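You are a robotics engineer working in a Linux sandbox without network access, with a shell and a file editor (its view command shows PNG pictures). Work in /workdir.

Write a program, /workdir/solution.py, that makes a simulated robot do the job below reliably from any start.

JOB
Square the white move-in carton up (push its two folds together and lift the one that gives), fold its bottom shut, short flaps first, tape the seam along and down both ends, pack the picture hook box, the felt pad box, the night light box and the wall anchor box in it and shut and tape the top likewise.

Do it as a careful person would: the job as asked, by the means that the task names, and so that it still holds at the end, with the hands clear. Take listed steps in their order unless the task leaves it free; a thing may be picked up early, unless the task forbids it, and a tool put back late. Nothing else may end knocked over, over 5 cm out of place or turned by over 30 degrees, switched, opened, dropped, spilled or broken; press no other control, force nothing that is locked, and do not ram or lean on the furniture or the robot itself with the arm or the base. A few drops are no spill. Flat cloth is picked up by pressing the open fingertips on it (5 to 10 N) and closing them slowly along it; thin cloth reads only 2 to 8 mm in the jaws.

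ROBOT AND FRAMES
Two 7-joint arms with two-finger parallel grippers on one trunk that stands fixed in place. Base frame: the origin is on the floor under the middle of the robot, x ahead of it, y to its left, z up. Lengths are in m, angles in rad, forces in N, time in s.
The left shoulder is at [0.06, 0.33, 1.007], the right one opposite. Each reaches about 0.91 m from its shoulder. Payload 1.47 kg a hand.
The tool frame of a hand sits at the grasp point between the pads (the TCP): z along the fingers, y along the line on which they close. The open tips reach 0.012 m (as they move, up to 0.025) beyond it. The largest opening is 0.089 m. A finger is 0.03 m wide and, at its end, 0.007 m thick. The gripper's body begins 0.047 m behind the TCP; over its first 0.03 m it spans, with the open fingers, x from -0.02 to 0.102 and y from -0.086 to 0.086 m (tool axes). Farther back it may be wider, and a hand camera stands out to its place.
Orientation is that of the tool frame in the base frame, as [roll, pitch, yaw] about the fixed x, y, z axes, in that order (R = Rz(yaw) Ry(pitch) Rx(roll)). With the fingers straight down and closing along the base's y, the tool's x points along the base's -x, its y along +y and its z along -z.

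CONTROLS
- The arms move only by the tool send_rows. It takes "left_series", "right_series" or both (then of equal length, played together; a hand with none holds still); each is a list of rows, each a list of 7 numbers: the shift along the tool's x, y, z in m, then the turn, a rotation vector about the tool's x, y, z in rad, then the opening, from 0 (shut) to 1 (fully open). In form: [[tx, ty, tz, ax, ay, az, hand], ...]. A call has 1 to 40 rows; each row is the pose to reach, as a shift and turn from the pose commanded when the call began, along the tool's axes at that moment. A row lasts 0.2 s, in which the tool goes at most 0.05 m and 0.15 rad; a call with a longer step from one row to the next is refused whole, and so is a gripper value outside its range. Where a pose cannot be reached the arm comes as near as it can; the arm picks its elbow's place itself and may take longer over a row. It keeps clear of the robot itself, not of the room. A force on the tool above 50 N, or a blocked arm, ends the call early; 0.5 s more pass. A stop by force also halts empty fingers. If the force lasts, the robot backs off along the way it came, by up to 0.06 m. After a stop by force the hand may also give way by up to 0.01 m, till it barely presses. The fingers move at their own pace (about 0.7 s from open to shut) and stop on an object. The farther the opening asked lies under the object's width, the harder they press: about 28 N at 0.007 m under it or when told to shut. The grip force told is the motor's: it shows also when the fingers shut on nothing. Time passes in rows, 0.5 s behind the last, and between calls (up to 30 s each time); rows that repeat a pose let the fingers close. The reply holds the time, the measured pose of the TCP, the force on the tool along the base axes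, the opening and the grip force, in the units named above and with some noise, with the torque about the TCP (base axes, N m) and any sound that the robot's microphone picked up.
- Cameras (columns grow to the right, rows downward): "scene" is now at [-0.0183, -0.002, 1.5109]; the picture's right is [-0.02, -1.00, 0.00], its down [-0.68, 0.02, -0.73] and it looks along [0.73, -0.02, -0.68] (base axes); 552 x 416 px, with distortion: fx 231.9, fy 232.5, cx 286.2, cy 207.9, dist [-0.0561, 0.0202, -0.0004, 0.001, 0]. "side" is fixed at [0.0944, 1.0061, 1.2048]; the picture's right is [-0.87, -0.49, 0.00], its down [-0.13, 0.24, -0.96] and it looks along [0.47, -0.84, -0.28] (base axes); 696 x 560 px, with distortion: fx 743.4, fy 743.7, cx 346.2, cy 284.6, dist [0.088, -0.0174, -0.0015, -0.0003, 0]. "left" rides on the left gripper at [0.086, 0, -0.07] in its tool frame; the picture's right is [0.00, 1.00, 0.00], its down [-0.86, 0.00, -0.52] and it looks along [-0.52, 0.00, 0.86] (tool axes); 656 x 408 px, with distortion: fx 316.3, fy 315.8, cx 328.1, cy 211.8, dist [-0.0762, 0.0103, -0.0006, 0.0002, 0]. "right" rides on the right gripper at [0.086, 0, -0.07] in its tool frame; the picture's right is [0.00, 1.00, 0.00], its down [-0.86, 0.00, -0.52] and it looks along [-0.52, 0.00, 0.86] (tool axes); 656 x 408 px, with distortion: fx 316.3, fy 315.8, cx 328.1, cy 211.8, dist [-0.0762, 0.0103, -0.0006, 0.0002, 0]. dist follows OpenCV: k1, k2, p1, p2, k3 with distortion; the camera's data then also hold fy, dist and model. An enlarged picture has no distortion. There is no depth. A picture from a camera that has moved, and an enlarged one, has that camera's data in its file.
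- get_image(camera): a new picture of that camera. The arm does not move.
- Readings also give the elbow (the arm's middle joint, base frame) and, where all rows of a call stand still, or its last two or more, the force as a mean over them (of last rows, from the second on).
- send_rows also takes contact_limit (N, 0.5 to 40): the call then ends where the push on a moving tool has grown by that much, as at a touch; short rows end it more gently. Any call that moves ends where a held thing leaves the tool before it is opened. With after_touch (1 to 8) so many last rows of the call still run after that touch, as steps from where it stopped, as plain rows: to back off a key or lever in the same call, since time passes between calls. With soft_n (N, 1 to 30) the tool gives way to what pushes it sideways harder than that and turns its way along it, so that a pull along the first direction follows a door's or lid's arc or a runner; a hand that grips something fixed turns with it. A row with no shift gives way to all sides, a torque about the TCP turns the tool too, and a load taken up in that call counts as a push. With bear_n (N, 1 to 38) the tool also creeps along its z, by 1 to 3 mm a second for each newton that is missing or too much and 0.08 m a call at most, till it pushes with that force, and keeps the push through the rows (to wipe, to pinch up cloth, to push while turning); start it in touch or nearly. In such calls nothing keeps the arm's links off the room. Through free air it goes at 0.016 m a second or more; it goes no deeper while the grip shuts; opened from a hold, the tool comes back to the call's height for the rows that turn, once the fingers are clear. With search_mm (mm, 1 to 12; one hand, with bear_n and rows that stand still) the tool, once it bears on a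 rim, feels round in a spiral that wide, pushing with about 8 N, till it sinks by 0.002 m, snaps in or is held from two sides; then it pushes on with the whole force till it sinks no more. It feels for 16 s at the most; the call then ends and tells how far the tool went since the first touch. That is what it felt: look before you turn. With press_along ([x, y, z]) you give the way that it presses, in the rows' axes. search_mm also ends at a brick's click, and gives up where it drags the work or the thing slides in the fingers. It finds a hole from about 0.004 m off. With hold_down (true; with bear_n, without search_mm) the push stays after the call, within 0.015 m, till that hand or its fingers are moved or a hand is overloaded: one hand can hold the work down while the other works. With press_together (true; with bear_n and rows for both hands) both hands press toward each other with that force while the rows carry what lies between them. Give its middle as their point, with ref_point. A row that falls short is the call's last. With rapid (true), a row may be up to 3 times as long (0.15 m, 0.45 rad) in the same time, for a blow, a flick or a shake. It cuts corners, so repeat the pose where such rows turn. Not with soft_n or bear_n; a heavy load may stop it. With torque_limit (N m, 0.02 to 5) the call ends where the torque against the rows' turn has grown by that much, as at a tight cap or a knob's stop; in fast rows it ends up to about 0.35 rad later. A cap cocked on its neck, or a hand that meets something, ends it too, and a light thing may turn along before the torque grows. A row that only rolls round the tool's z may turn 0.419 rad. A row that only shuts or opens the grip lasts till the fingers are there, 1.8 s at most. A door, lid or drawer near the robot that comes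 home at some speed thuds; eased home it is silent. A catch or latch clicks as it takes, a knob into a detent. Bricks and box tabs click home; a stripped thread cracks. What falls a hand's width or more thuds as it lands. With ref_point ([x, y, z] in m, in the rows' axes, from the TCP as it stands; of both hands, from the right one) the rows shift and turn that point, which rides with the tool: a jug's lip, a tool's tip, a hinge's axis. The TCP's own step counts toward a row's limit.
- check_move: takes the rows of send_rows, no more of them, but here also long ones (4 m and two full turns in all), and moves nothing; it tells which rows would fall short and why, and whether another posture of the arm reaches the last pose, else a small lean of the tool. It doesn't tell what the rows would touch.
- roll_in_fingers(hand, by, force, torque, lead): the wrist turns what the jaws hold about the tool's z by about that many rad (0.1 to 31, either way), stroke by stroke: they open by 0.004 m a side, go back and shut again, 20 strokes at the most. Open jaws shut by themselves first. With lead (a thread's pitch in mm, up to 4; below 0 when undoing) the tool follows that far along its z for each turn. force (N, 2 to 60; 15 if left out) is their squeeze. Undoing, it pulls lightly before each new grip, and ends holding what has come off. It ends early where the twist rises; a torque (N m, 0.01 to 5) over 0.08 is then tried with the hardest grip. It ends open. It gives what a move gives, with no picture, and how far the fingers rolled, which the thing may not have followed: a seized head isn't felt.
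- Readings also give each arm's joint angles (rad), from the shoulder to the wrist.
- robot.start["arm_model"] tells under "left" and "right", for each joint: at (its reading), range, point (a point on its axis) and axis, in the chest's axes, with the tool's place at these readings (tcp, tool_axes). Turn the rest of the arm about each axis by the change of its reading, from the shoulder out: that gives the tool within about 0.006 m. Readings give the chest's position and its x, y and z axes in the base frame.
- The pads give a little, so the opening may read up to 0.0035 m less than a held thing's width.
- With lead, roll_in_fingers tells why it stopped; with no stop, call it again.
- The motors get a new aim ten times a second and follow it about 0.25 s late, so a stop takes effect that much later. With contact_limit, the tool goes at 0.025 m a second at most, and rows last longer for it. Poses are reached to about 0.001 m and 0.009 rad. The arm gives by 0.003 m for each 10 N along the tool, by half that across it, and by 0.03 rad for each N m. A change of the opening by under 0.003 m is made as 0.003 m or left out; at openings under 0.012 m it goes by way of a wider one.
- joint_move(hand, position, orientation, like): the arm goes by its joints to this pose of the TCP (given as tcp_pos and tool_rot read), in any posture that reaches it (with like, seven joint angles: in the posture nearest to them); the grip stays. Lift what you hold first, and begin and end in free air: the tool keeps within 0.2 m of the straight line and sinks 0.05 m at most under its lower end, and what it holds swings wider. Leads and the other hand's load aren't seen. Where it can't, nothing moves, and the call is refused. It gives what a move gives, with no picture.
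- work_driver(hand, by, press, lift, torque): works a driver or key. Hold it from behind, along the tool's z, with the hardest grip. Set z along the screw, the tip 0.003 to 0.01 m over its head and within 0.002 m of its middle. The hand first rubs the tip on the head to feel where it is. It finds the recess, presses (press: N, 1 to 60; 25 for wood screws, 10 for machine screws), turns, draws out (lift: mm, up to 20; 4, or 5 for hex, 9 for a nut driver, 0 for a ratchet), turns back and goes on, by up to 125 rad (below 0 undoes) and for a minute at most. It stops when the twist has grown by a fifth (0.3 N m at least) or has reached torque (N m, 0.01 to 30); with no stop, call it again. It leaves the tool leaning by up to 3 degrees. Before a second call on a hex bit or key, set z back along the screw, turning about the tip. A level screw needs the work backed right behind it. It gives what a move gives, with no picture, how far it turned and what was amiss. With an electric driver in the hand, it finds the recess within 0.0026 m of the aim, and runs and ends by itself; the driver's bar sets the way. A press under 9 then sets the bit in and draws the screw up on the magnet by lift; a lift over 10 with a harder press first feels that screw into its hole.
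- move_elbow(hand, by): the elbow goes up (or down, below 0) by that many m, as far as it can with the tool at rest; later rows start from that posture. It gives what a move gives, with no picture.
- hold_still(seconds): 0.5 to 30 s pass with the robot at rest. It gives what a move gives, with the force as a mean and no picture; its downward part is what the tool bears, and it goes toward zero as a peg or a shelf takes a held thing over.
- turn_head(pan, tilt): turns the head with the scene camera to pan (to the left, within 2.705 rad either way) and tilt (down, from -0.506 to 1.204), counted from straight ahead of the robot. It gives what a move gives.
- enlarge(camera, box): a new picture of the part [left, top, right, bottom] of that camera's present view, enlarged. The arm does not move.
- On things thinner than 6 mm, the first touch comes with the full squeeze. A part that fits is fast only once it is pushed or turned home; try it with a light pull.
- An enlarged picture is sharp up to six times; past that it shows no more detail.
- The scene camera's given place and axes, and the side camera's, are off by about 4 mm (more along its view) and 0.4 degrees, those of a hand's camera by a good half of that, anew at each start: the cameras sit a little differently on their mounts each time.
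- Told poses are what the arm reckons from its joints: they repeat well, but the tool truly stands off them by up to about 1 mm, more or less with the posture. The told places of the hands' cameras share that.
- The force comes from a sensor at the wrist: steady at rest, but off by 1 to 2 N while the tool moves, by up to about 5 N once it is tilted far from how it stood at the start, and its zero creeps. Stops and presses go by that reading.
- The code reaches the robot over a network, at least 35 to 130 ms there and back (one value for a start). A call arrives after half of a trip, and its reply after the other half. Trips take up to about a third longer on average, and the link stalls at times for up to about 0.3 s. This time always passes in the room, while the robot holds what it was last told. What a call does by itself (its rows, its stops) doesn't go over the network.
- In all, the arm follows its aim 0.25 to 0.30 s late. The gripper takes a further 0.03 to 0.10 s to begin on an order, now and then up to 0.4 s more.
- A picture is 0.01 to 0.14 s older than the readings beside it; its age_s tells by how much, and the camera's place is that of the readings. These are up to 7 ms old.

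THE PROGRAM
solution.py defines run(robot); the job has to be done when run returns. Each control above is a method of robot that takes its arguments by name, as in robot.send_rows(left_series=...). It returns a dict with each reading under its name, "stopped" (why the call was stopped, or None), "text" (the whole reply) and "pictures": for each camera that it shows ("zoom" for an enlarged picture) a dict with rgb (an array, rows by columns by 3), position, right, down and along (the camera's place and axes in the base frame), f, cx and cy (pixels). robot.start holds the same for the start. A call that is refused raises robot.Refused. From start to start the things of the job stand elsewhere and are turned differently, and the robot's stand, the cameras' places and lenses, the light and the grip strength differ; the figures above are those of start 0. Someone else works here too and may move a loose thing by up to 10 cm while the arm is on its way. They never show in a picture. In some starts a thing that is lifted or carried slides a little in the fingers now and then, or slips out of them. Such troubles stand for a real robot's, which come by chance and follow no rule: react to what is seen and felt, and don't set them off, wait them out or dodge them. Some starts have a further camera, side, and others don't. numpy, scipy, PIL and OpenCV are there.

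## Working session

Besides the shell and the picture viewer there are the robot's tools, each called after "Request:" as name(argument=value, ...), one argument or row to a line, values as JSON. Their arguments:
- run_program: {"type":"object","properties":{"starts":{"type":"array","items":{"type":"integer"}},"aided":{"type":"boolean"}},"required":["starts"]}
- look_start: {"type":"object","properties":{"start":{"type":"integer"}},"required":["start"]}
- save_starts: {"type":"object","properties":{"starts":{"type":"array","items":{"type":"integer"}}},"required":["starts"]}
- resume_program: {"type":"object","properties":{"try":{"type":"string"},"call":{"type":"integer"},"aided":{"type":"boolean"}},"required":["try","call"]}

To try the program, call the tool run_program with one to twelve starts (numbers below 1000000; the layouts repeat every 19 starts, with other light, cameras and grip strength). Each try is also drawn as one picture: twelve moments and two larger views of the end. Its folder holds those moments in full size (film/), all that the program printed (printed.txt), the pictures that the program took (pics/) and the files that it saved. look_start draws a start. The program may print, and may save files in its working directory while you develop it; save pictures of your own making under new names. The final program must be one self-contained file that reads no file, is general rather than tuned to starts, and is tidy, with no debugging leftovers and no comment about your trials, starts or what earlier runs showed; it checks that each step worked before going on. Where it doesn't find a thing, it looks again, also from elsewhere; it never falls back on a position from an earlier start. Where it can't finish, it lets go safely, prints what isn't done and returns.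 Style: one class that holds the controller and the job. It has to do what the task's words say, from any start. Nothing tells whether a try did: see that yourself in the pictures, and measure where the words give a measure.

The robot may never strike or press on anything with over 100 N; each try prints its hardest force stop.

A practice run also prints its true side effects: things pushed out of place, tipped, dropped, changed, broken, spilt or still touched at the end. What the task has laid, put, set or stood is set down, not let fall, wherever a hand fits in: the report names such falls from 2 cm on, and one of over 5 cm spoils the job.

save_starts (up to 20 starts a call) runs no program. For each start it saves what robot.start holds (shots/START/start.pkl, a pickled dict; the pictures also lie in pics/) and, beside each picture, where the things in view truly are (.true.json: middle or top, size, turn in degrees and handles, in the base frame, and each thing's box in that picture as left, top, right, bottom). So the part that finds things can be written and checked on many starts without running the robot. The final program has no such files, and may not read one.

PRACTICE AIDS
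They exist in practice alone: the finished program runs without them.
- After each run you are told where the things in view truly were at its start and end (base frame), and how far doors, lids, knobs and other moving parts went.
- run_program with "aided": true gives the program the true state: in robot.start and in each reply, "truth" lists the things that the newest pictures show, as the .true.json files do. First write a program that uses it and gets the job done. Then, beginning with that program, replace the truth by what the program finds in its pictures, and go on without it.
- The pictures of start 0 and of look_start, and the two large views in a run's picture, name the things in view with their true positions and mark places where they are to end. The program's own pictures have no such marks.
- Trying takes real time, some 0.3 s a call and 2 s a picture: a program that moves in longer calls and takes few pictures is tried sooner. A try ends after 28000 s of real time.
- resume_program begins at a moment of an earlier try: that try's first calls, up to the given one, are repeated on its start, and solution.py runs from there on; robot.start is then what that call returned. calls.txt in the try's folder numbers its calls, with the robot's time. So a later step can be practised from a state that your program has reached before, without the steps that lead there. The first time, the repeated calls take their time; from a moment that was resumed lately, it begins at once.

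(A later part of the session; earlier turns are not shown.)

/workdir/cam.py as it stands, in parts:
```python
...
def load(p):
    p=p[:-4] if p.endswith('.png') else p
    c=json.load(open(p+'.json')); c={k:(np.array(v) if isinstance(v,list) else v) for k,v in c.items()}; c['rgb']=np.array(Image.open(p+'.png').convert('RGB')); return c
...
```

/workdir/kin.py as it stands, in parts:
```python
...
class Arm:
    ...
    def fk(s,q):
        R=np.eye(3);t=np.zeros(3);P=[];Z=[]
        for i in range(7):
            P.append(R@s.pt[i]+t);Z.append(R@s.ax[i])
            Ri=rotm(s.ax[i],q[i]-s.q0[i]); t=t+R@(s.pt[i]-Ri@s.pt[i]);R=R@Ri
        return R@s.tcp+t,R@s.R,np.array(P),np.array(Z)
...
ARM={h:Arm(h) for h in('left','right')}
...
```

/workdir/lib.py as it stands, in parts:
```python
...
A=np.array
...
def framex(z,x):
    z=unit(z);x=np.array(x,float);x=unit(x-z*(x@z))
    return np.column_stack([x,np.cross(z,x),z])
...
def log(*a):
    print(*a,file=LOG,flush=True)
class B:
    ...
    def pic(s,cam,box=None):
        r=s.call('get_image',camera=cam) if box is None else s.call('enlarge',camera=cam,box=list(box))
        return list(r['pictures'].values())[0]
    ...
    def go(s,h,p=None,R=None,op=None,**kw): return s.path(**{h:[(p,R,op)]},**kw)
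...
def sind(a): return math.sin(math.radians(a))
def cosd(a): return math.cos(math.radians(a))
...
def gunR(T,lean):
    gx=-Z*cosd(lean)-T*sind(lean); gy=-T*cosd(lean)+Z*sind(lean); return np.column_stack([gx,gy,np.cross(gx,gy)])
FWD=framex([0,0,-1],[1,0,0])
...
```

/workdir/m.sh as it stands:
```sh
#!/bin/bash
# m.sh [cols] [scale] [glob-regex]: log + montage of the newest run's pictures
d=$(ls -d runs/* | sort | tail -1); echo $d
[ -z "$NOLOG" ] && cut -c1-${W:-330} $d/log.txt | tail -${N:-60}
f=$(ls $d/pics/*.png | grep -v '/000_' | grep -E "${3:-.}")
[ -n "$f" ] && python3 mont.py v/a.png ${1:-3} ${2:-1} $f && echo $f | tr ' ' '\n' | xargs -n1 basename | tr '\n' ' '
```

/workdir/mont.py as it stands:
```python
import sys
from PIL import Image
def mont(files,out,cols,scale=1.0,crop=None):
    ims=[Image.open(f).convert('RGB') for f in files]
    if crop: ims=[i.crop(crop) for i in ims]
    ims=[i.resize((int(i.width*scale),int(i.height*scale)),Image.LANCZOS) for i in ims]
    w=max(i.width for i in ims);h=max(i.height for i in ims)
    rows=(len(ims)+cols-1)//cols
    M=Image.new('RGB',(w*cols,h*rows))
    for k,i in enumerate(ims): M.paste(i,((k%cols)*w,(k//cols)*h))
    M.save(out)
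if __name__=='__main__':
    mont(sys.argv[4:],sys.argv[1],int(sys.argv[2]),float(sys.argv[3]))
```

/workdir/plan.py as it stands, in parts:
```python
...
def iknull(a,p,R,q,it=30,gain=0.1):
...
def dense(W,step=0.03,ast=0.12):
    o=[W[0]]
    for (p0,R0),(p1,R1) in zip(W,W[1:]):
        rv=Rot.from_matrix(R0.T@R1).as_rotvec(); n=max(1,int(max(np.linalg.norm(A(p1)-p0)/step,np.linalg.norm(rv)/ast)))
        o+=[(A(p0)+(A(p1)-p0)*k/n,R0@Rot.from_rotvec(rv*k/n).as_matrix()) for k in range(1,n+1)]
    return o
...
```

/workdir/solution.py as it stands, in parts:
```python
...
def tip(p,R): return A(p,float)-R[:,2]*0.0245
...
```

View /workdir/v/ortho.png

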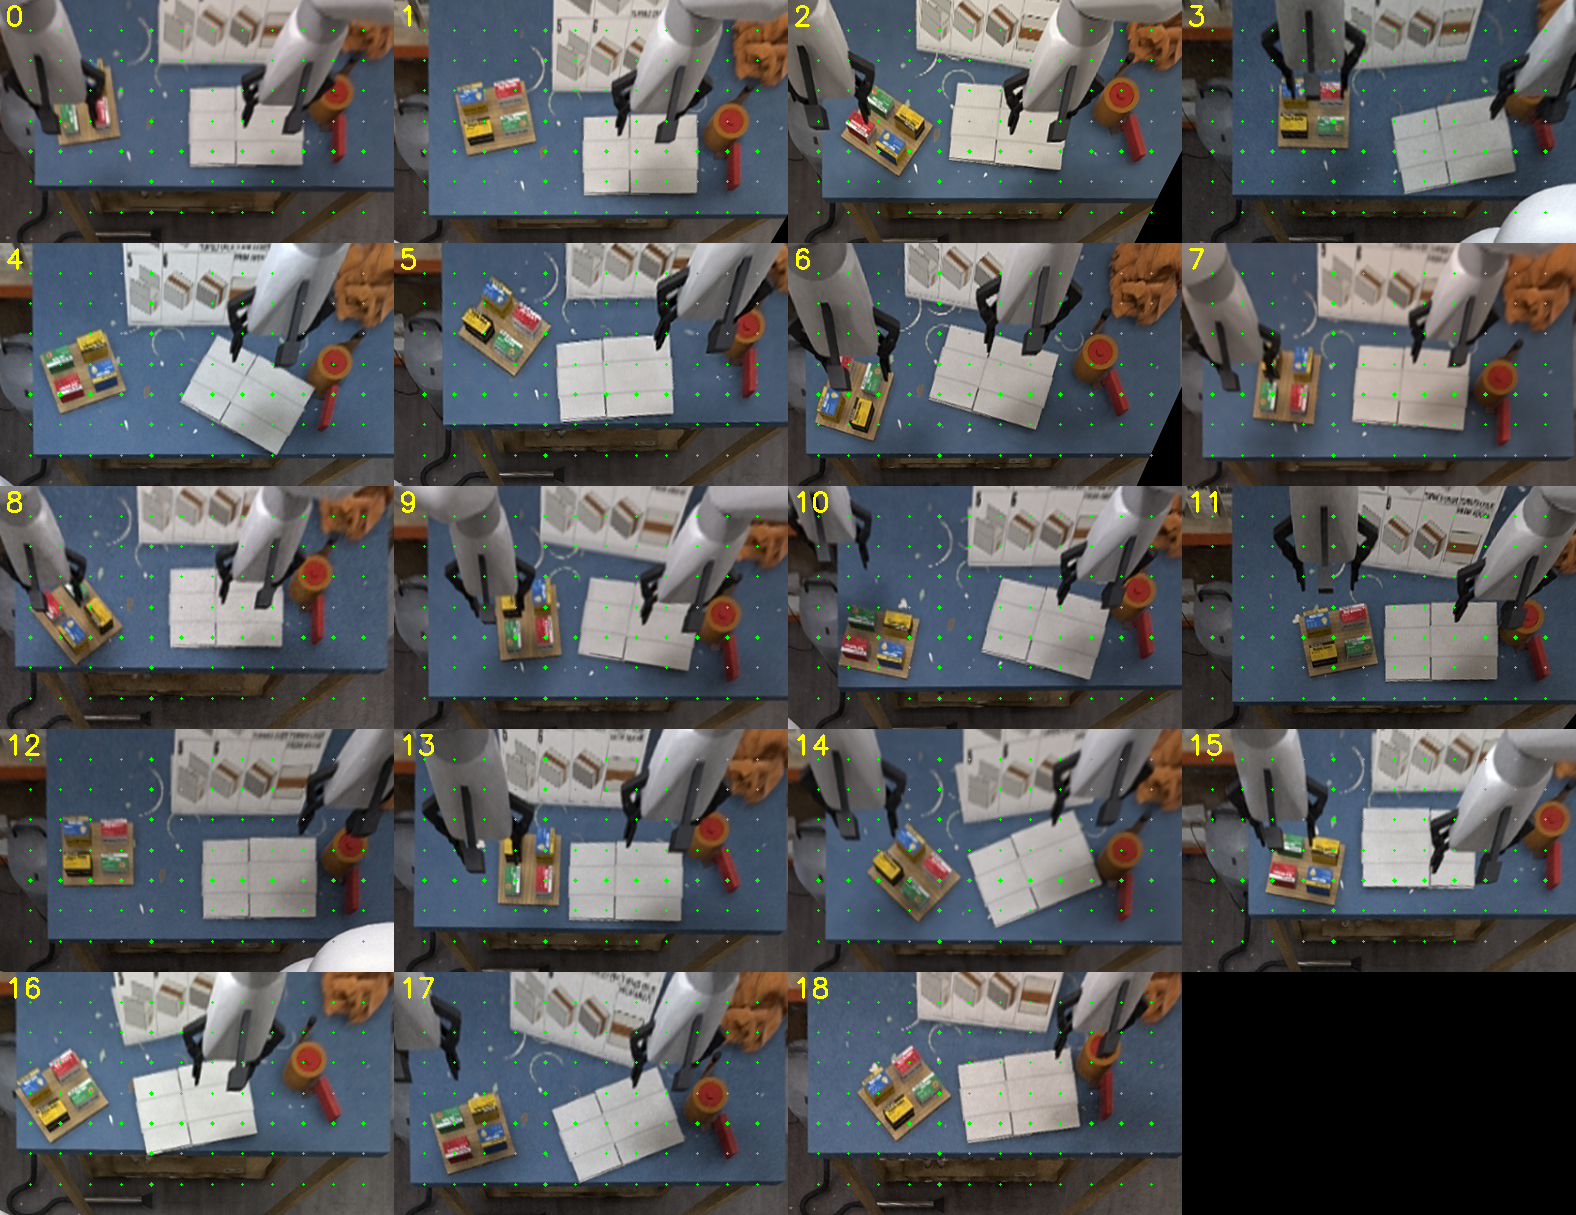

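```bash
cd /workdir; cat > t.py <<'E'
from plan import *
a=ARM['right']; x,M,P,Zs=a.fk(np.zeros(7)); print(x,P.round(4).tolist(),Zs.round(2).tolist())
def gun(p,T,lean,pitch):
    G=gunR(T,lean); Rg=framex([sind(pitch),0,-cosd(pitch)],[cosd(pitch),0,sind(pitch)]); return A(p)-G@A([0.198,-0.033,-0.003]),G@Rg
for top in(0.92,0.848):
 for cx,cy,ty,pitch in((0.6,-0.13,165,0),(0.6,-0.13,150,0),(0.6,-0.05,165,0),(0.52,-0.13,165,0),(0.52,-0.13,180,0),(0.5,-0.26,165,0),(0.56,-0.15,170,0),(0.56,-0.15,170,20)):
    T=A([cosd(ty),sind(ty),0]); c=A([cx,cy,top])
    W=[(A([0.55,-0.55,1.0]),FWD),gun(c-T*0.14+Z*0.03,T,0,pitch),gun(c-T*0.14-Z*0.06,T,0,pitch),gun(c-T*0.124+Z*0.012,T,0,pitch),gun(c-T*0.03+Z*0.012,T,0,pitch),gun(c+T*0.124+Z*0.012,T,47,pitch),gun(c+T*0.124-Z*0.06,T,47,pitch)]
    q=A([0,-.28,0,2.09,0,1.33,0]); o=[]
    for _ in range(5): q,e=iknull(a,*W[0],q,20)
    for W0,W1 in zip(W,W[1:]):
        for p,R in dense([W0,W1]): q,e=iknull(a,p,R,q,8)
        P=a.fk(q)[2]; o.append('%.2f%s'%(np.linalg.norm(P[5]-P[1]),'!' if e>1e-3 else ''))
    print(top,cx,cy,ty,pitch,o,q.round(1),P[3].round(2),P[5].round(2))
E
python3 t.py
```

```text
[-0.0408 -0.3301  1.8893] [[0.0602, -0.3301, 1.0069], [0.0602, -0.3301, 1.0069], [0.0602, -0.3301, 1.2999], [0.1127, -0.3301, 1.2999], [0.0352, -0.3301, 1.6424], [0.0352, -0.3301, 1.6424], [-0.0408, -0.3301, 1.7395]] [[0.0, 0.0, 1.0], [0.0, 1.0, 0.0], [-0.0, 0.0, 1.0], [0.0, 1.0, 0.0], [-0.0, -0.0, 1.0], [-0.0, 1.0, 0.0], [-0.0, -0.0, 1.0]]
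0.92 0.6 -0.13 165 0 ['0.63!', '0.63!', '0.63!', '0.63!', '0.63!', '0.63!'] [ 1.5  2.   0.4 -0.  -2.1  0.2 -3. ] [ 0.05 -0.09  0.83] [0.09 0.25 0.75]
0.92 0.6 -0.13 150 0 ['0.54', '0.53', '0.52', '0.45', '0.25', '0.22'] [ 0.1 -0.5  0.5  2.9  2.6  1.1 -0.3] [-0.04 -0.31  1.29] [ 0.23 -0.2   1.08]
0.92 0.6 -0.05 165 0 ['0.60', '0.58', '0.58', '0.50', '0.25', '0.23'] [-0.3 -0.5  0.8  2.8  2.3  1.4 -0.1] [-0.03 -0.26  1.28] [ 0.25 -0.21  1.08]
0.92 0.52 -0.13 165 0 ['0.53', '0.52', '0.51', '0.43', '0.15', '0.14!'] [ 0.1 -1.   0.2  3.1  2.   1.3  0.1] [-0.16 -0.35  1.21] [ 0.17 -0.29  1.08]
0.92 0.52 -0.13 180 0 ['0.63!', '0.63!', '0.63!', '0.63!', '0.63!', '0.63!'] [ 2.6 -2.   3.  -0.   2.2  1.4  2.7] [ 0.26 -0.46  0.83] [ 0.56 -0.64  0.77]
0.92 0.5 -0.26 165 0 ['0.54', '0.53', '0.53', '0.44', '0.16', '0.14'] [-0.7 -0.8 -0.2  3.1  1.1  1.9 -0. ] [-0.09 -0.22  1.24] [ 0.14 -0.42  1.07]
0.92 0.56 -0.15 170 0 ['0.63!', '0.63!', '0.63!', '0.63!', '0.63!', '0.63!'] [ 2.1 -2.   3.  -0.   2.6  0.9  2.6] [ 0.18 -0.54  0.83] [ 0.36 -0.84  0.77]
0.92 0.56 -0.15 170 20 ['0.61', '0.58', '0.59', '0.51', '0.18', '0.14'] [ 0.1 -1.1  0.2  3.1  1.8  1.   0.4] [-0.19 -0.35  1.17] [ 0.15 -0.29  1.1 ]
0.848 0.6 -0.13 165 0 ['0.59', '0.58', '0.57', '0.49', '0.20', '0.21'] [-0.8 -0.3  1.   2.9  2.   1.6 -0.4] [ 0.06 -0.26  1.3 ] [ 0.27 -0.3   1.02]
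0.848 0.6 -0.13 150 0 ['0.53', '0.52', '0.51', '0.44', '0.22', '0.22'] [ 0.1 -0.2  0.5  2.9  2.6  1.2 -0.6] [ 0.06 -0.3   1.3 ] [ 0.24 -0.21  1.02]
0.848 0.6 -0.05 165 0 ['0.59', '0.58', '0.57', '0.49', '0.24', '0.24'] [ 0.  -0.1  0.5  2.8  2.3  1.3 -0.5] [ 0.08 -0.31  1.3 ] [ 0.27 -0.22  1.02]
0.848 0.52 -0.13 165 0 ['0.52', '0.52', '0.50', '0.42', '0.14!', '0.14!'] [ 0.1 -0.5  0.2  3.1  2.1  1.4 -0.4] [-0.03 -0.33  1.29] [ 0.19 -0.3   1.02]
0.848 0.52 -0.13 180 0 ['0.58', '0.57', '0.56', '0.48', '0.19', '0.19'] [-0.3 -0.2  0.1  3.   1.3  1.7 -0.4] [ 0.05 -0.32  1.3 ] [ 0.25 -0.38  1.02]
0.848 0.5 -0.26 165 0 ['0.53', '0.53', '0.52', '0.43', '0.14', '0.15'] [-0.6 -0.4 -0.2  3.1  1.1  1.7 -0.4] [ 0.  -0.3  1.3] [ 0.17 -0.43  1.02]
0.848 0.56 -0.15 170 0 ['0.58', '0.57', '0.56', '0.48', '0.18', '0.19'] [-0.3 -0.2  0.2  3.   1.7  1.6 -0.4] [ 0.05 -0.31  1.3 ] [ 0.25 -0.35  1.02]
0.848 0.56 -0.15 170 20 ['0.59', '0.57', '0.57', '0.49', '0.14', '0.14!'] [ 0.2 -0.8  0.2  3.1  2.   1.  -0.1] [-0.12 -0.35  1.24] [ 0.18 -0.29  1.07]
```

```bash
cd /workdir; cat > e.py <<'E'
def gun(p,T,lean,pitch=0):
    G=gunR(T,lean); Rg=framex([sind(pitch),0,-cosd(pitch)],[cosd(pitch),0,sind(pitch)]); return A(p)-G@A([0.198,-0.033,-0.003]),G@Rg
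def wd(h,p,R):
    d=p-R[:,2]*0.247-A([0.06,0.33 if h=='left' else -0.33,1.007]); ax=d@R[:,2]; return math.hypot(ax,np.linalg.norm(d-ax*R[:,2])-0.076)
def chk(b,h,W):
    p0,R0=b.cmd[h]; rows=[[float(x) for x in(*(R0.T@(p-p0)),*Rot.from_matrix(R0.T@R).as_rotvec(),1.0)] for p,R in W]
    r=b.r.check_move(**{h+'_series':rows}); return ' '.join('%.2f'%wd(h,*w) for w in W)+' '+r['text'][:200].replace('\n',' ')
def run(robot):
    b=B(robot)
    b.go('left',[0.45,0.3,1.05])
    T=A([cosd(165),sind(165),0]); b.go('right',*gun(A([0.58,-0.15,0.95]),T,0)); log(b.last['right_joint angles'])
    for top in(0.92,0.848):
      for cx,cy,ty in((0.6,-0.13,165),(0.6,-0.13,150),(0.56,-0.13,165),(0.56,-0.13,150),(0.56,-0.05,155),(0.52,-0.13,165),(0.52,-0.26,165),(0.56,-0.26,165),(0.56,-0.2,180)):
        T=A([cosd(ty),sind(ty),0]); c=A([cx,cy,top])
        log(top,cx,cy,ty,chk(b,'right',[gun(c-T*0.125+Z*0.012,T,0),gun(c-T*0.03+Z*0.012,T,0),gun(c+T*0.124+Z*0.012,T,45),gun(c+T*0.124-Z*0.06,T,45)]))
    T=A([cosd(160),sind(160),0]); c=A([0.57,-0.13,0.92]); b.go('right',*gun(c+T*0.124+Z*0.012,T,45)); log(b.last['right_joint angles'],b.last['right_elbow']);b.go('right',*gun(c+T*0.124-Z*0.06,T,45)); log(b.last['right_joint angles']); b.pic('scene'); b.pic('side')
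    b.go('right',*gun(c-T*0.03+Z*0.012,T,0)); b.go('right',[0.4,-0.5,1.05],FWD); log(b.last['right_joint angles'])
    for x in(0.58,0.6,0.61,0.62,0.63): log(chk(b,'left',[(A([x,-0.12,0.85]),FWD)]))
E
cat lib.py e.py > solution.py
```

```text
(no output)
```

Request:
resume_program(
  try="024_start1",
  call=2,
)

```text
start 1: the program ran to its end; ended at 25 s after 31 calls; force stops 0; side effects: none; picture: runs/027_start1/film.png
truly, at the start (base frame, m): picture hook box middle [0.652, 0.213, 0.766], turned -79.0 degrees; white move-in carton inside top [0.545, -0.23, 0.818], turned -90.0 degrees; felt pad box middle [0.674, 0.099, 0.763], turned -79.0 degrees; night light box middle [0.75, 0.233, 0.768], turned -79.0 degrees; wall anchor box middle [0.772, 0.119, 0.765], turned -79.0 degrees; white move-in carton left bottom flap middle [0.505, -0.195, 0.748], turned to 0.0 degrees (shut 90.0, open 0.0); white move-in carton front bottom flap middle [0.501, -0.23, 0.742], turned to 0.0 degrees (shut 90.0, open 0.0); white move-in carton left wall middle [0.59, -0.195, 0.748], turned to 2.0 degrees (shut 90.0, open 0.0); white move-in carton back bottom flap middle [0.501, -0.38, 0.751], turned to 0.0 degrees (shut 90.0, open 0.0); white move-in carton right bottom flap middle [0.505, -0.415, 0.744], turned to -0.0 degrees (shut 90.0, open 0.0); white move-in carton back wall middle [0.59, -0.38, 0.751], turned to 178.0 degrees (shut 90.0, open 0.0); white move-in carton left top flap middle [0.675, -0.195, 0.748], turned to 0.0 degrees (shut 90.0, open 0.0); white move-in carton front top flap middle [0.679, -0.23, 0.742], turned to 0.0 degrees (shut 90.0, open 0.0); white move-in carton right wall middle [0.59, -0.415, 0.744], turned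 to 2.0 degrees (shut 90.0, open 0.0); white move-in carton back top flap middle [0.679, -0.38, 0.751], turned to 0.0 degrees (shut 90.0, open 0.0); white move-in carton right top flap middle [0.675, -0.415, 0.744], turned to -0.0 degrees (shut 90.0, open 0.0)
truly, at the end (base frame, m): picture hook box middle [0.652, 0.213, 0.766], turned -79.0 degrees; white move-in carton inside top [0.545, -0.23, 0.818], turned -90.0 degrees; felt pad box middle [0.674, 0.099, 0.763], turned -79.0 degrees; night light box middle [0.75, 0.233, 0.768], turned -79.0 degrees; wall anchor box middle [0.772, 0.119, 0.765], turned -79.0 degrees; white move-in carton right bottom flap middle [0.505, -0.415, 0.744], turned to -0.0 degrees (shut 90.0, open 0.0); white move-in carton back bottom flap middle [0.501, -0.38, 0.751], turned to 0.0 degrees (shut 90.0, open 0.0); white move-in carton right wall middle [0.59, -0.415, 0.744], turned to 2.0 degrees (shut 90.0, open 0.0); white move-in carton back wall middle [0.59, -0.38, 0.751], turned to 178.0 degrees (shut 90.0, open 0.0); red tape gun middle [0.619, -0.575, 0.769], turned 0.0 degrees; white move-in carton right top flap middle [0.675, -0.415, 0.744], turned to -0.0 degrees (shut 90.0, open 0.0); white move-in carton front bottom flap middle [0.501, -0.23, 0.742], turned to 0.0 degrees (shut 90.0, open 0.0); spares board middle [0.712, 0.166, 0.744], turned -79.0 degrees; white move-in carton back top flap middle [0.679, -0.38, 0.751], turned to 0.0 degrees (shut 90.0, open 0.0); white move-in carton left bottom flap middle [0.505, -0.195, 0.748], turned to 0.0 degrees (shut 90.0, open 0.0)
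truly, parts that move: white move-in carton left bottom flap turns from 90 (shut) to 0 (open) degrees: 0 at the start, 0 to 0 on the way, 0 at the end; white move-in carton front bottom flap turns from 90 (shut) to 0 (open) degrees: 0 at the start, 0 to 0 on the way, 0 at the end; white move-in carton left wall turns from 90 (shut) to 0 (open) degrees: 2 at the start, 2 to 2 on the way, 2 at the end; white move-in carton back bottom flap turns from 90 (shut) to 0 (open) degrees: 0 at the start, 0 to 0 on the way, 0 at the end; white move-in carton right bottom flap turns from 90 (shut) to 0 (open) degrees: -0 at the start, -0 to -0 on the way, -0 at the end; white move-in carton back wall turns from 90 (shut) to 0 (open) degrees: 178 at the start, 178 to 178 on the way, 178 at the end; white move-in carton left top flap turns from 90 (shut) to 0 (open) degrees: 0 at the start, 0 to 0 on the way, 0 at the end; white move-in carton front top flap turns from 90 (shut) to 0 (open) degrees: 0 at the start, 0 to 0 on the way, 0 at the end
```

```bash
cd /workdir; W=240 ./m.sh 2 1 'scene|side'
```

```text
runs/027_start1
1 t=7.9 L[0.4502, 0.3008, 1.0501] F[0.1, -0.3, -0.2] w0.0888  | 
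2 t=12.3 R[0.6112, -0.1613, 1.1475] F[0.2, 0.1, -0.3] w0.0888  | 
[-0.066, 0.138, -0.061, 1.957, 1.642, 1.459, 1.042]
0.92 0.6 -0.13 165 0.57 0.48 0.19 0.17 every row is in reach
0.92 0.6 -0.13 150 0.50 0.42 0.21 0.20 every row is in reach
0.92 0.56 -0.13 165 0.53 0.44 0.15 0.14 every row is in reach
0.92 0.56 -0.13 150 0.46 0.38 0.18 0.17 every row is in reach
0.92 0.56 -0.05 155 0.48 0.40 0.22 0.22 every row is in reach
0.92 0.52 -0.13 165 0.49 0.40 0.12 0.10 right hand would fall short: row 4 (row 4: the arm would meet the robot's body; short by 0.047 m and 0.0 rad; another posture of the arm reaches the last pose)
0.92 0.52 -0.26 165 0.52 0.43 0.14 0.13 every row is in reach
0.92 0.56 -0.26 165 0.56 0.47 0.17 0.16 every row is in reach
0.92 0.56 -0.2 180 0.61 0.51 0.23 0.22 every row is in reach
0.848 0.6 -0.13 165 0.56 0.47 0.17 0.18 every row is in reach
0.848 0.6 -0.13 150 0.49 0.41 0.20 0.20 every row is in reach
0.848 0.56 -0.13 165 0.52 0.43 0.14 0.14 every row is in reach
0.848 0.56 -0.13 150 0.45 0.37 0.17 0.18 every row is in reach
0.848 0.56 -0.05 155 0.47 0.39 0.22 0.22 every row is in reach
0.848 0.52 -0.13 165 0.48 0.39 0.10 0.11 right hand would fall short: row 3, 4 (row 3: the arm would meet the robot's body; short by 0.027 m and 0.07 rad; another posture of the arm reaches the last pose)
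0.848 0.52 -0.26 165 0.51 0.42 0.13 0.13 every row is in reach
0.848 0.56 -0.26 165 0.55 0.46 0.16 0.16 every row is in reach
0.848 0.56 -0.2 180 0.60 0.50 0.22 0.22 every row is in reach
3 t=16.0 R[0.3428, -0.0502, 1.0947] F[0.3, 0.2, 0.3] w0.0888  | 
[0.145, -0.852, 0.246, 2.927, 2.073, 1.093, 0.204] [-0.1268, -0.3439, 1.2383]
4 t=17.0 R[0.3427, -0.0505, 1.023] F[0.3, 0.1, 0.3] w0.0888  | 
[0.124, -0.637, 0.257, 3.0, 2.18, 1.213, -0.08]
7 t=19.7 R[0.6288, -0.1546, 1.1291] F[0.5, 0.1, -0.1] w0.0888  | 
8 t=24.4 R[0.4007, -0.4998, 1.0501] F[0.1, 0.1, 0.0] w0.0888  | 
[-0.251, -0.339, -0.178, 2.138, -0.061, 1.34, -0.405]
0.62 every row is in reach
0.63 every row is in reach
0.64 every row is in reach
0.65 every row is in reach
0.66 left hand would fall short: row 1 (row 1: the arm is stretched; short by 0.01 m and 0.0 rad; no clear posture reaches the last pose from here; it does with the tool turned by [-0.192, -0.192, 0.0] rad
027_scene.png 028_side.png 
```

View /workdir/v/a.png

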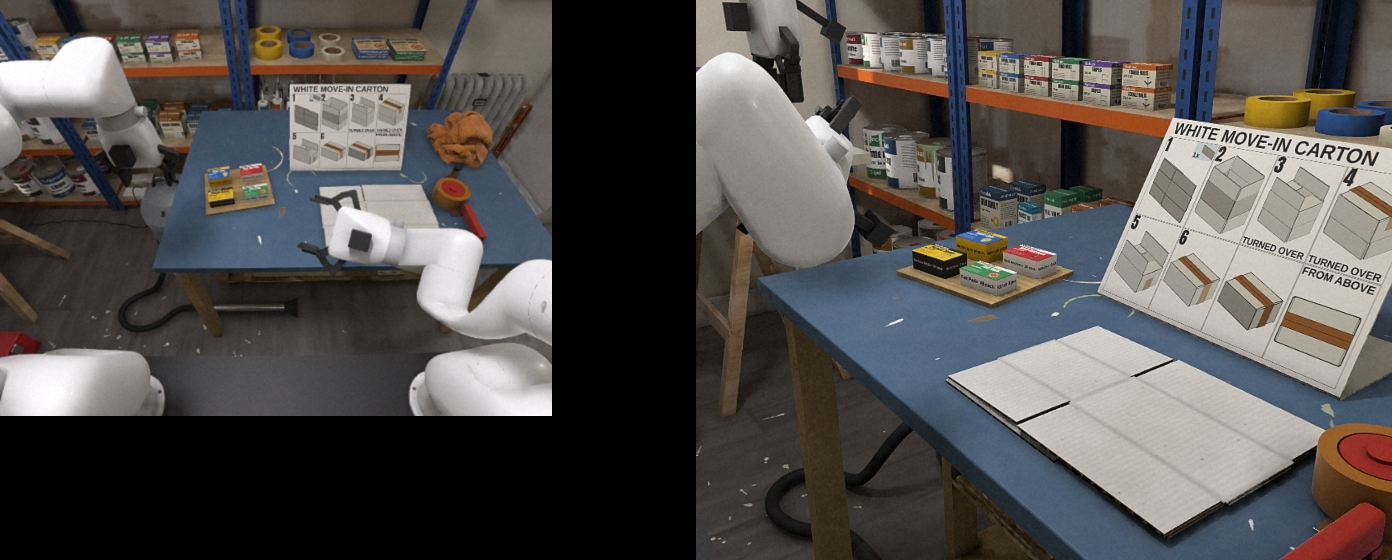

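```bash
cd /workdir
mkdir -p src; cat > src/a_head.py <<'E'
"""Square up a flat carton, tape its bottom, pack four small boxes and tape its top."""
import math
from collections import namedtuple

import cv2
import numpy as np
from scipy.spatial.transform import Rotation

HANDS = ("left", "right")
UP = np.array([0.0, 0.0, 1.0])
AHEAD = np.array([1.0, 0.0, 0.0])
TABLE = 0.74

# The carton: walls between their creases, card and flaps.
LENGTH, WIDTH, HEIGHT, CARD, FLAP = 0.22, 0.15, 0.102, 0.0035, 0.075
FLAT = (LENGTH + WIDTH, HEIGHT + 2 * FLAP)
ON_FLAPS = TABLE + FLAP + HEIGHT / 2      # height of the walls' middle, bottom up
ON_END = TABLE + (LENGTH + CARD) / 2      # the same, standing on an end
UPRIGHT = TABLE + (HEIGHT + CARD) / 2     # the same, standing on its bottom

# The boxes in packing order, and the top of the board that they lie on.
BOXES = {
    "picture hook box": (0.082, 0.052, 0.034),
    "felt pad box": (0.084, 0.048, 0.028),
    "night light box": (0.078, 0.056, 0.038),
    "wall anchor box": (0.080, 0.050, 0.033),
}
BOARD = TABLE + 0.009

# The tape gun lying on its side; x runs from the middle of its roll toward its tip.
GUN_GRIP = np.array([-0.090, -0.0255, TABLE + 0.033])
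ROLLER = np.array([0.196, 0.033, 0.003])  # in the frame of the hand that holds it
ROLLER_RADIUS = 0.0125

OPEN = 0.089
FAST, EASY, SLOW = 0.04, 0.012, 0.004     # metres a row
SHOULDERS = {"left": np.array([0.06, 0.33, 1.007]), "right": np.array([0.06, -0.33, 1.007])}
PARKED = {"left": np.array([0.30, 0.47, 1.08]), "right": np.array([0.30, -0.56, 1.08])}
LEAST_TWIST = {"left": -225.0, "right": -170.0}

MAP_CORNER, MAP_CELL, MAP_SHAPE = np.array([0.25, -0.9]), 0.004, (220, 380)

Pose = namedtuple("Pose", "at axes gap", defaults=(None,))
Place = namedtuple("Place", "x y yaw")


class Trouble(Exception):
    """A step has not worked."""


def sin(degrees):
    return math.sin(math.radians(degrees))


def cos(degrees):
    return math.cos(math.radians(degrees))


def wrap(degrees, period=360.0):
    return (degrees + period / 2) % period - period / 2


def unit(vector):
    return np.asarray(vector, float) / np.linalg.norm(vector)


def heading(degrees):
    return np.array([cos(degrees), sin(degrees), 0.0])


def bearing(vector):
    return math.degrees(math.atan2(vector[1], vector[0]))


def point(place, along=0.0, across=0.0, z=0.0):
    """A point given in the frame of a thing on the table; z is its height above the floor."""
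    c, s = cos(place.yaw), sin(place.yaw)
    return np.array([place.x + along * c - across * s, place.y + along * s + across * c, z])


def between(start, end, share):
    return Place(*(a + (b - a) * share for a, b in zip(start, end)))


def apart(one, other):
    return math.hypot(one.x - other.x, one.y - other.y)


def frame(z, x):
    """Tool axes with the fingers along z and the camera toward x."""
    z = unit(z)
    x = unit(x - z * (x @ z))
    y = np.array([z[1] * x[2] - z[2] * x[1], z[2] * x[0] - z[0] * x[2], z[0] * x[1] - z[1] * x[0]])
    return np.column_stack([x, y, z])


def leaning(toward, degrees, camera):
    """Tool axes with the fingers down and the wrist leaning toward a direction."""
    return frame(-UP * cos(degrees) - toward * sin(degrees), camera)


def finger_reach(gap):
    """How far the fingertips stand beyond the TCP at this opening."""
    return math.sqrt(0.055 ** 2 - (gap / 2 - 0.009) ** 2) - 0.0298


def tips_at(at, axes, gap=0.0):
    """The pose that has the middle between the fingertips at this point."""
    return Pose(at - axes[:, 2] * finger_reach(gap), axes, gap)


def shifted(pose, by):
    return pose._replace(at=pose.at + by)


def swing_twist(axes):
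    """Split tool axes into the tilt from straight down and the camera's heading."""
    z = axes[:, 2]
    level = math.hypot(z[0], z[1])
    swing = np.array([z[1], -z[0], 0.0]) * (math.atan2(level, -z[2]) / max(level, 1e-9))
    return swing, bearing(Rotation.from_rotvec(-swing).apply(axes[:, 0]))


def from_swing_twist(swing, twist):
    return Rotation.from_rotvec(swing).as_matrix() @ frame(-UP, heading(twist))


def turn_between(one, other):
    return Rotation.from_matrix(one.T @ other).as_rotvec()


def spare_reach(hand, pose):
    """How far the wrist stays inside the range of its arm, neither stretched nor folded."""
    z = pose.axes[:, 2]
    offset = pose.at - 0.247 * z - SHOULDERS[hand]
    axial = offset @ z
    span = math.hypot(axial, math.sqrt(max(offset @ offset - axial ** 2, 0.0)) - 0.076)
    return min(0.645 - span, span - 0.14)


def within_reach(hand, pose):
    """A pose in free air, drawn toward the shoulder as far as the arm needs."""
    back = unit((SHOULDERS[hand] - pose.at) * [1, 1, 0])
    for distance in np.arange(0.0, 0.2, 0.005):
        if spare_reach(hand, shifted(pose, back * distance)) > 0.012:
            return shifted(pose, back * distance)
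    return pose


def project(picture, points):
    """Pixels (column, row) of points in the base frame."""
    offset = np.asarray(points, float) - np.asarray(picture["position"])
    depth = np.maximum(offset @ np.asarray(picture["along"]), 1e-3)
    x = np.clip(offset @ np.asarray(picture["right"]) / depth, -2.0, 2.0)
    y = np.clip(offset @ np.asarray(picture["down"]) / depth, -2.0, 2.0)
    if picture.get("dist") is not None:
        k1, k2, p1, p2, k3 = picture["dist"]
        r = x * x + y * y
        bulge = 1 + r * (k1 + r * (k2 + r * k3))
        x, y = (x * bulge + 2 * p1 * x * y + p2 * (r + 2 * x * x),
                y * bulge + 2 * p2 * x * y + p1 * (r + 2 * y * y))
    return np.stack([picture["cx"] + picture["f"] * x,
                     picture["cy"] + (picture.get("fy") or picture["f"]) * y], -1)


def sample(image, pixels, border=cv2.BORDER_REPLICATE):
    pixels = np.atleast_2d(pixels).astype(np.float32)
    grid = pixels if pixels.ndim == 3 else pixels[None]
    values = cv2.remap(image, grid[..., 0], grid[..., 1], cv2.INTER_LINEAR, borderMode=border)
    return values if pixels.ndim == 3 else values[0]


def placed(place, points):
    """Points of a thing's own frame in the base frame."""
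    c, s = cos(place.yaw), sin(place.yaw)
    return np.asarray(points) @ np.array([[c, s, 0], [-s, c, 0], [0, 0, 1]]) + [place.x, place.y, 0]


def lattice(xs, ys, z):
    x, y = np.meshgrid(xs, ys, indexing="ij")
    return np.stack([x, y, np.full_like(x, z)], -1)


def plan_view(picture, z):
    """The picture as a map of the level plane at height z; black where it is not seen."""
    xs, ys = (MAP_CORNER[i] + MAP_CELL * np.arange(MAP_SHAPE[i]) for i in range(2))
    return sample(picture["rgb"], project(picture, lattice(xs, ys, z)), cv2.BORDER_CONSTANT)


def colours(rgb):
    """Masks of the colours that tell the things apart."""
    r, g, b = np.moveaxis(np.log(rgb.astype(np.float32) + 8), -1, 0)
    seen = rgb.max(-1) > 0
    return {
        "blue": (b - r > 0.22) & (b - g > 0.05),
        "white": (abs(b - r) < 0.22) & (abs(g - r) < 0.15) & (g > math.log(105)),
        "red": (r - g > 0.7) & (g - b < 0.25),
        "orange": (r - b > 0.75) & (g - b > 0.3) & (r - g > 0.28),
        "yellow": (g - b > 0.85) & (r - g < 0.28),
        "green": (g - r > 0.3) & (g - b > 0.1),
        "black": seen & (rgb.max(-1) < 50),
        "seen": seen,
    }


def best_match(layers, stencil, radius, yaws):
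    """Place and score of the best match of a stencil, which gives one weight map a layer."""
    cells = np.arange(-round(radius / MAP_CELL), round(radius / MAP_CELL) + 1) * MAP_CELL
    x, y = np.meshgrid(cells, cells, indexing="ij")
    best = (-np.inf, None)
    for yaw in yaws:
        weights = stencil(x * cos(yaw) + y * sin(yaw), y * cos(yaw) - x * sin(yaw))
        score = sum(cv2.filter2D(layer.astype(np.float32), -1, np.float32(weight / weight.sum()),
                                 borderType=cv2.BORDER_CONSTANT)
                    for layer, weight in zip(layers, weights)) / len(layers)
        cell = np.unravel_index(score.argmax(), score.shape)
        if score[cell] > best[0]:
            best = (float(score[cell]), Place(*(MAP_CORNER + MAP_CELL * np.array(cell)), float(yaw)))
    return best[1], best[0]


def outline(corners, closed=True):
    corners = [np.asarray(corner, float) for corner in corners]
    return list(zip(corners, corners[1:] + corners[:1] * closed))


def rectangle(length, width, z):
    return outline([(a * length / 2, b * width / 2, z) for a, b in ((1, 1), (-1, 1), (-1, -1), (1, -1))])


def block_edges(picture, place, length, width, foot, top, rim=True):
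    """The edges of an upright block that the camera can see; those of its top only with rim."""
    eye = np.asarray(picture["position"])
    edges = rectangle(length, width, top) if rim else []
    uprights = {}
    for a, b in rectangle(length, width, foot):
        middle = placed(place, (a + b) / 2)
        if unit(eye - middle) @ unit((middle - point(place)) * [1, 1, 0]) > 0.08:
            edges.append((a, b))
            uprights.update({tuple(end): (end, end + UP * (top - foot)) for end in (a, b)})
    return edges + list(uprights.values())


def fit_edges(picture, edges, guess, shift, turn):
    """Slide and turn a thing's edges onto those in the picture: its place and the share that is seen."""
    points, directions = [], []
    spacing = sum(np.linalg.norm(b - a) for a, b in edges) / 130
    for a, b in edges:
        count = max(1, round(np.linalg.norm(b - a) / spacing))
        points += [a + (b - a) * (i + 0.5) / count for i in range(count)]
        directions += [unit(b - a)] * count
    points, directions = np.array(points), np.array(directions)
    size = np.sqrt((points[:, :2] ** 2).sum(1).mean())
    metres = np.linalg.norm(placed(guess, points.mean(0)) - picture["position"]) / picture["f"]
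    image = np.log(picture["rgb"].astype(np.float32) + 25)

    def contrast(view, place, offsets, across):
        pixels = project(picture, placed(place, points)[None] + offsets[:, None])
        tangent = project(picture, placed(place, points + 0.001 * directions)) - project(picture, placed(place, points))
        normal = tangent[:, ::-1] * [1, -1] * across / (np.linalg.norm(tangent, axis=1, keepdims=True) + 1e-9)
        jump = np.linalg.norm(sample(view, pixels + normal) - sample(view, pixels - normal), axis=-1)
        return jump / (jump + 0.25)

    step = max(min(shift / 5, size / 22), 0.8 * metres)
    leads = [guess]
    while True:
        across = max(1.2, step / metres)
        view = cv2.GaussianBlur(image, (0, 0), 0.6 * across)
        span = np.arange(-round(shift / step), round(shift / step) + 1) * step
        offsets = lattice(span, span, 0.0).reshape(-1, 3)
        yaw_step = math.degrees(step / size)
        found = []
        for lead in leads:
            trials = []
            for k in range(-round(turn / yaw_step), round(turn / yaw_step) + 1):
                trial = lead._replace(yaw=lead.yaw + k * yaw_step)
                scores = contrast(view, trial, offsets, across).mean(1)
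                trials += [(scores[i], Place(trial.x + offsets[i, 0], trial.y + offsets[i, 1], trial.yaw))
                           for i in np.argsort(scores)[-12:]]
            found += trials
        leads = []
        for _, place in sorted(found, reverse=True):
            if len(leads) < 4 and all(apart(place, other) + size * abs(math.radians(place.yaw - other.yaw))
                                      > 2.5 * step for other in leads):
                leads.append(place)
        if step < 0.6 * metres:
            seen = contrast(view, leads[0], np.zeros((1, 3)), 1.5) > 0.25
            return leads[0], float(seen.mean())
        shift, turn, step = step, yaw_step, step / 2
E
cat > t.py <<'E'
exec(open('src/a_head.py').read())
import cam,json,time
from PIL import Image
def flat_stencil(a,b):
    inside=(abs(a)<FLAT[0]/2)&(abs(b)<FLAT[1]/2)
    return inside,(abs(a)<FLAT[0]/2+0.02)&(abs(b)<FLAT[1]/2+0.02)&~inside
def gun_stencil(a,b):
    r=np.hypot(a,b); return r<0.03,(r>0.038)&(r<0.052),(a>-0.18)&(a<-0.07)&(abs(b+0.0255)<0.012)
ims=[]
for s in range(19):
    c=cam.load(f'shots/{s}/pics/000_scene'); v=plan_view(c,TABLE+0.006); m=colours(v); t=time.time()
    f,sc=best_match([m['white'],m['blue']],flat_stencil,0.26,range(-180,0,4))
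    m2=colours(plan_view(c,TABLE+0.05)); g,sg=best_match([m2['red'],m2['orange'],m2['red']],gun_stencil,0.2,range(-180,180,6))
    f2,q=fit_edges(c,rectangle(*FLAT,TABLE+0.006),f,0.02,5)
    print(s,np.round(f,3),round(sc,2),np.round(f2,3),round(q,2),'gun',np.round(g,3),round(sg,2),round(time.time()-t,1))
    o=np.zeros_like(v)+128
    for k,col in dict(blue=(0,0,255),white=(255,255,255),red=(255,0,0),orange=(255,128,0),yellow=(255,255,0),green=(0,255,0),black=(0,0,0)).items(): o[m[k]]=col
    ims.append(o[::-1,::-1])
ims.append(ims[0]*0)
Image.fromarray(np.vstack([np.hstack(ims[i:i+4]) for i in range(0,20,4)])).save('v/a.png')
E
python3 t.py
```

```text
0 [  0.674  -0.304 -92.   ] 0.7 [  0.682  -0.31  -89.444] 0.92 gun [ 0.746 -0.568 -6.   ] 0.82 0.9
1 [  0.582  -0.308 -92.   ] 0.76 [  0.592  -0.31  -89.444] 0.98 gun [ 0.658 -0.572 -6.   ] 0.97 0.9
2 [  0.678  -0.22  -96.   ] 0.7 [  0.686  -0.228 -96.639] 0.86 gun [ 0.738 -0.564  6.   ] 0.96 0.9
3 [  0.622  -0.388 -80.   ] 0.79 [  0.624  -0.392 -78.722] 1.0 gun [ 0.73  -0.584 18.   ] 0.42 0.9
4 [   0.598   -0.312 -120.   ] 0.86 [   0.6     -0.314 -119.361] 0.99 gun [  0.666  -0.568 -18.   ] 0.92 0.9
5 [  0.654  -0.228 -88.   ] 0.82 [  0.654  -0.228 -86.083] 1.0 gun [ 0.778 -0.624 -6.   ] 0.8 0.9
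6 [   0.654   -0.176 -108.   ] 0.8 [   0.66    -0.176 -106.722] 0.99 gun [ 0.694 -0.496 12.   ] 0.98 0.9
7 [  0.614  -0.248 -96.   ] 0.76 [  0.624  -0.254 -94.722] 0.97 gun [ 0.614 -0.512 -6.   ] 0.92 0.9
8 [  0.69  -0.24 -92.  ] 0.74 [  0.7    -0.244 -90.083] 0.92 gun [ 0.762 -0.504 -6.   ] 0.9 0.9
9 [   0.638   -0.304 -100.   ] 0.72 [  0.646  -0.308 -99.361] 0.88 gun [ 0.634 -0.548  0.   ] 0.94 0.9
10 [   0.626   -0.348 -104.   ] 0.81 [   0.63    -0.35  -105.278] 1.0 gun [ 0.706 -0.612  0.   ] 0.88 0.9
11 [  0.582  -0.348 -88.   ] 0.8 [  0.586  -0.352 -88.639] 1.0 gun [ 0.63 -0.6   6.  ] 0.69 0.9
12 [  0.606  -0.352 -88.   ] 0.79 [  0.608  -0.354 -89.278] 1.0 gun [ 0.674 -0.612 -6.   ] 0.86 0.9
13 [  0.594  -0.26  -92.   ] 0.83 [  0.598  -0.262 -90.722] 0.97 gun [ 0.722 -0.512 12.   ] 0.89 0.9
14 [  0.63  -0.3  -72.  ] 0.76 [  0.638  -0.31  -68.167] 1.0 gun [ 0.654 -0.568 -6.   ] 0.9 0.9
15 [  0.702  -0.276 -92.   ] 0.73 [  0.708  -0.278 -90.722] 0.88 gun [ 0.754 -0.676 -6.   ] 0.93 0.9
16 [  0.658  -0.144 -84.   ] 0.74 [  0.66   -0.142 -78.889] 0.98 gun [ 0.762 -0.488 12.   ] 0.91 0.8
17 [  0.594  -0.236 -68.   ] 0.81 [  0.596  -0.238 -68.639] 1.0 gun [ 0.65  -0.508 12.   ] 0.95 0.8
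18 [  0.678  -0.252 -84.   ] 0.74 [  0.694  -0.258 -82.083] 1.0 gun [ 0.79  -0.496  0.   ] 0.64 0.8
```

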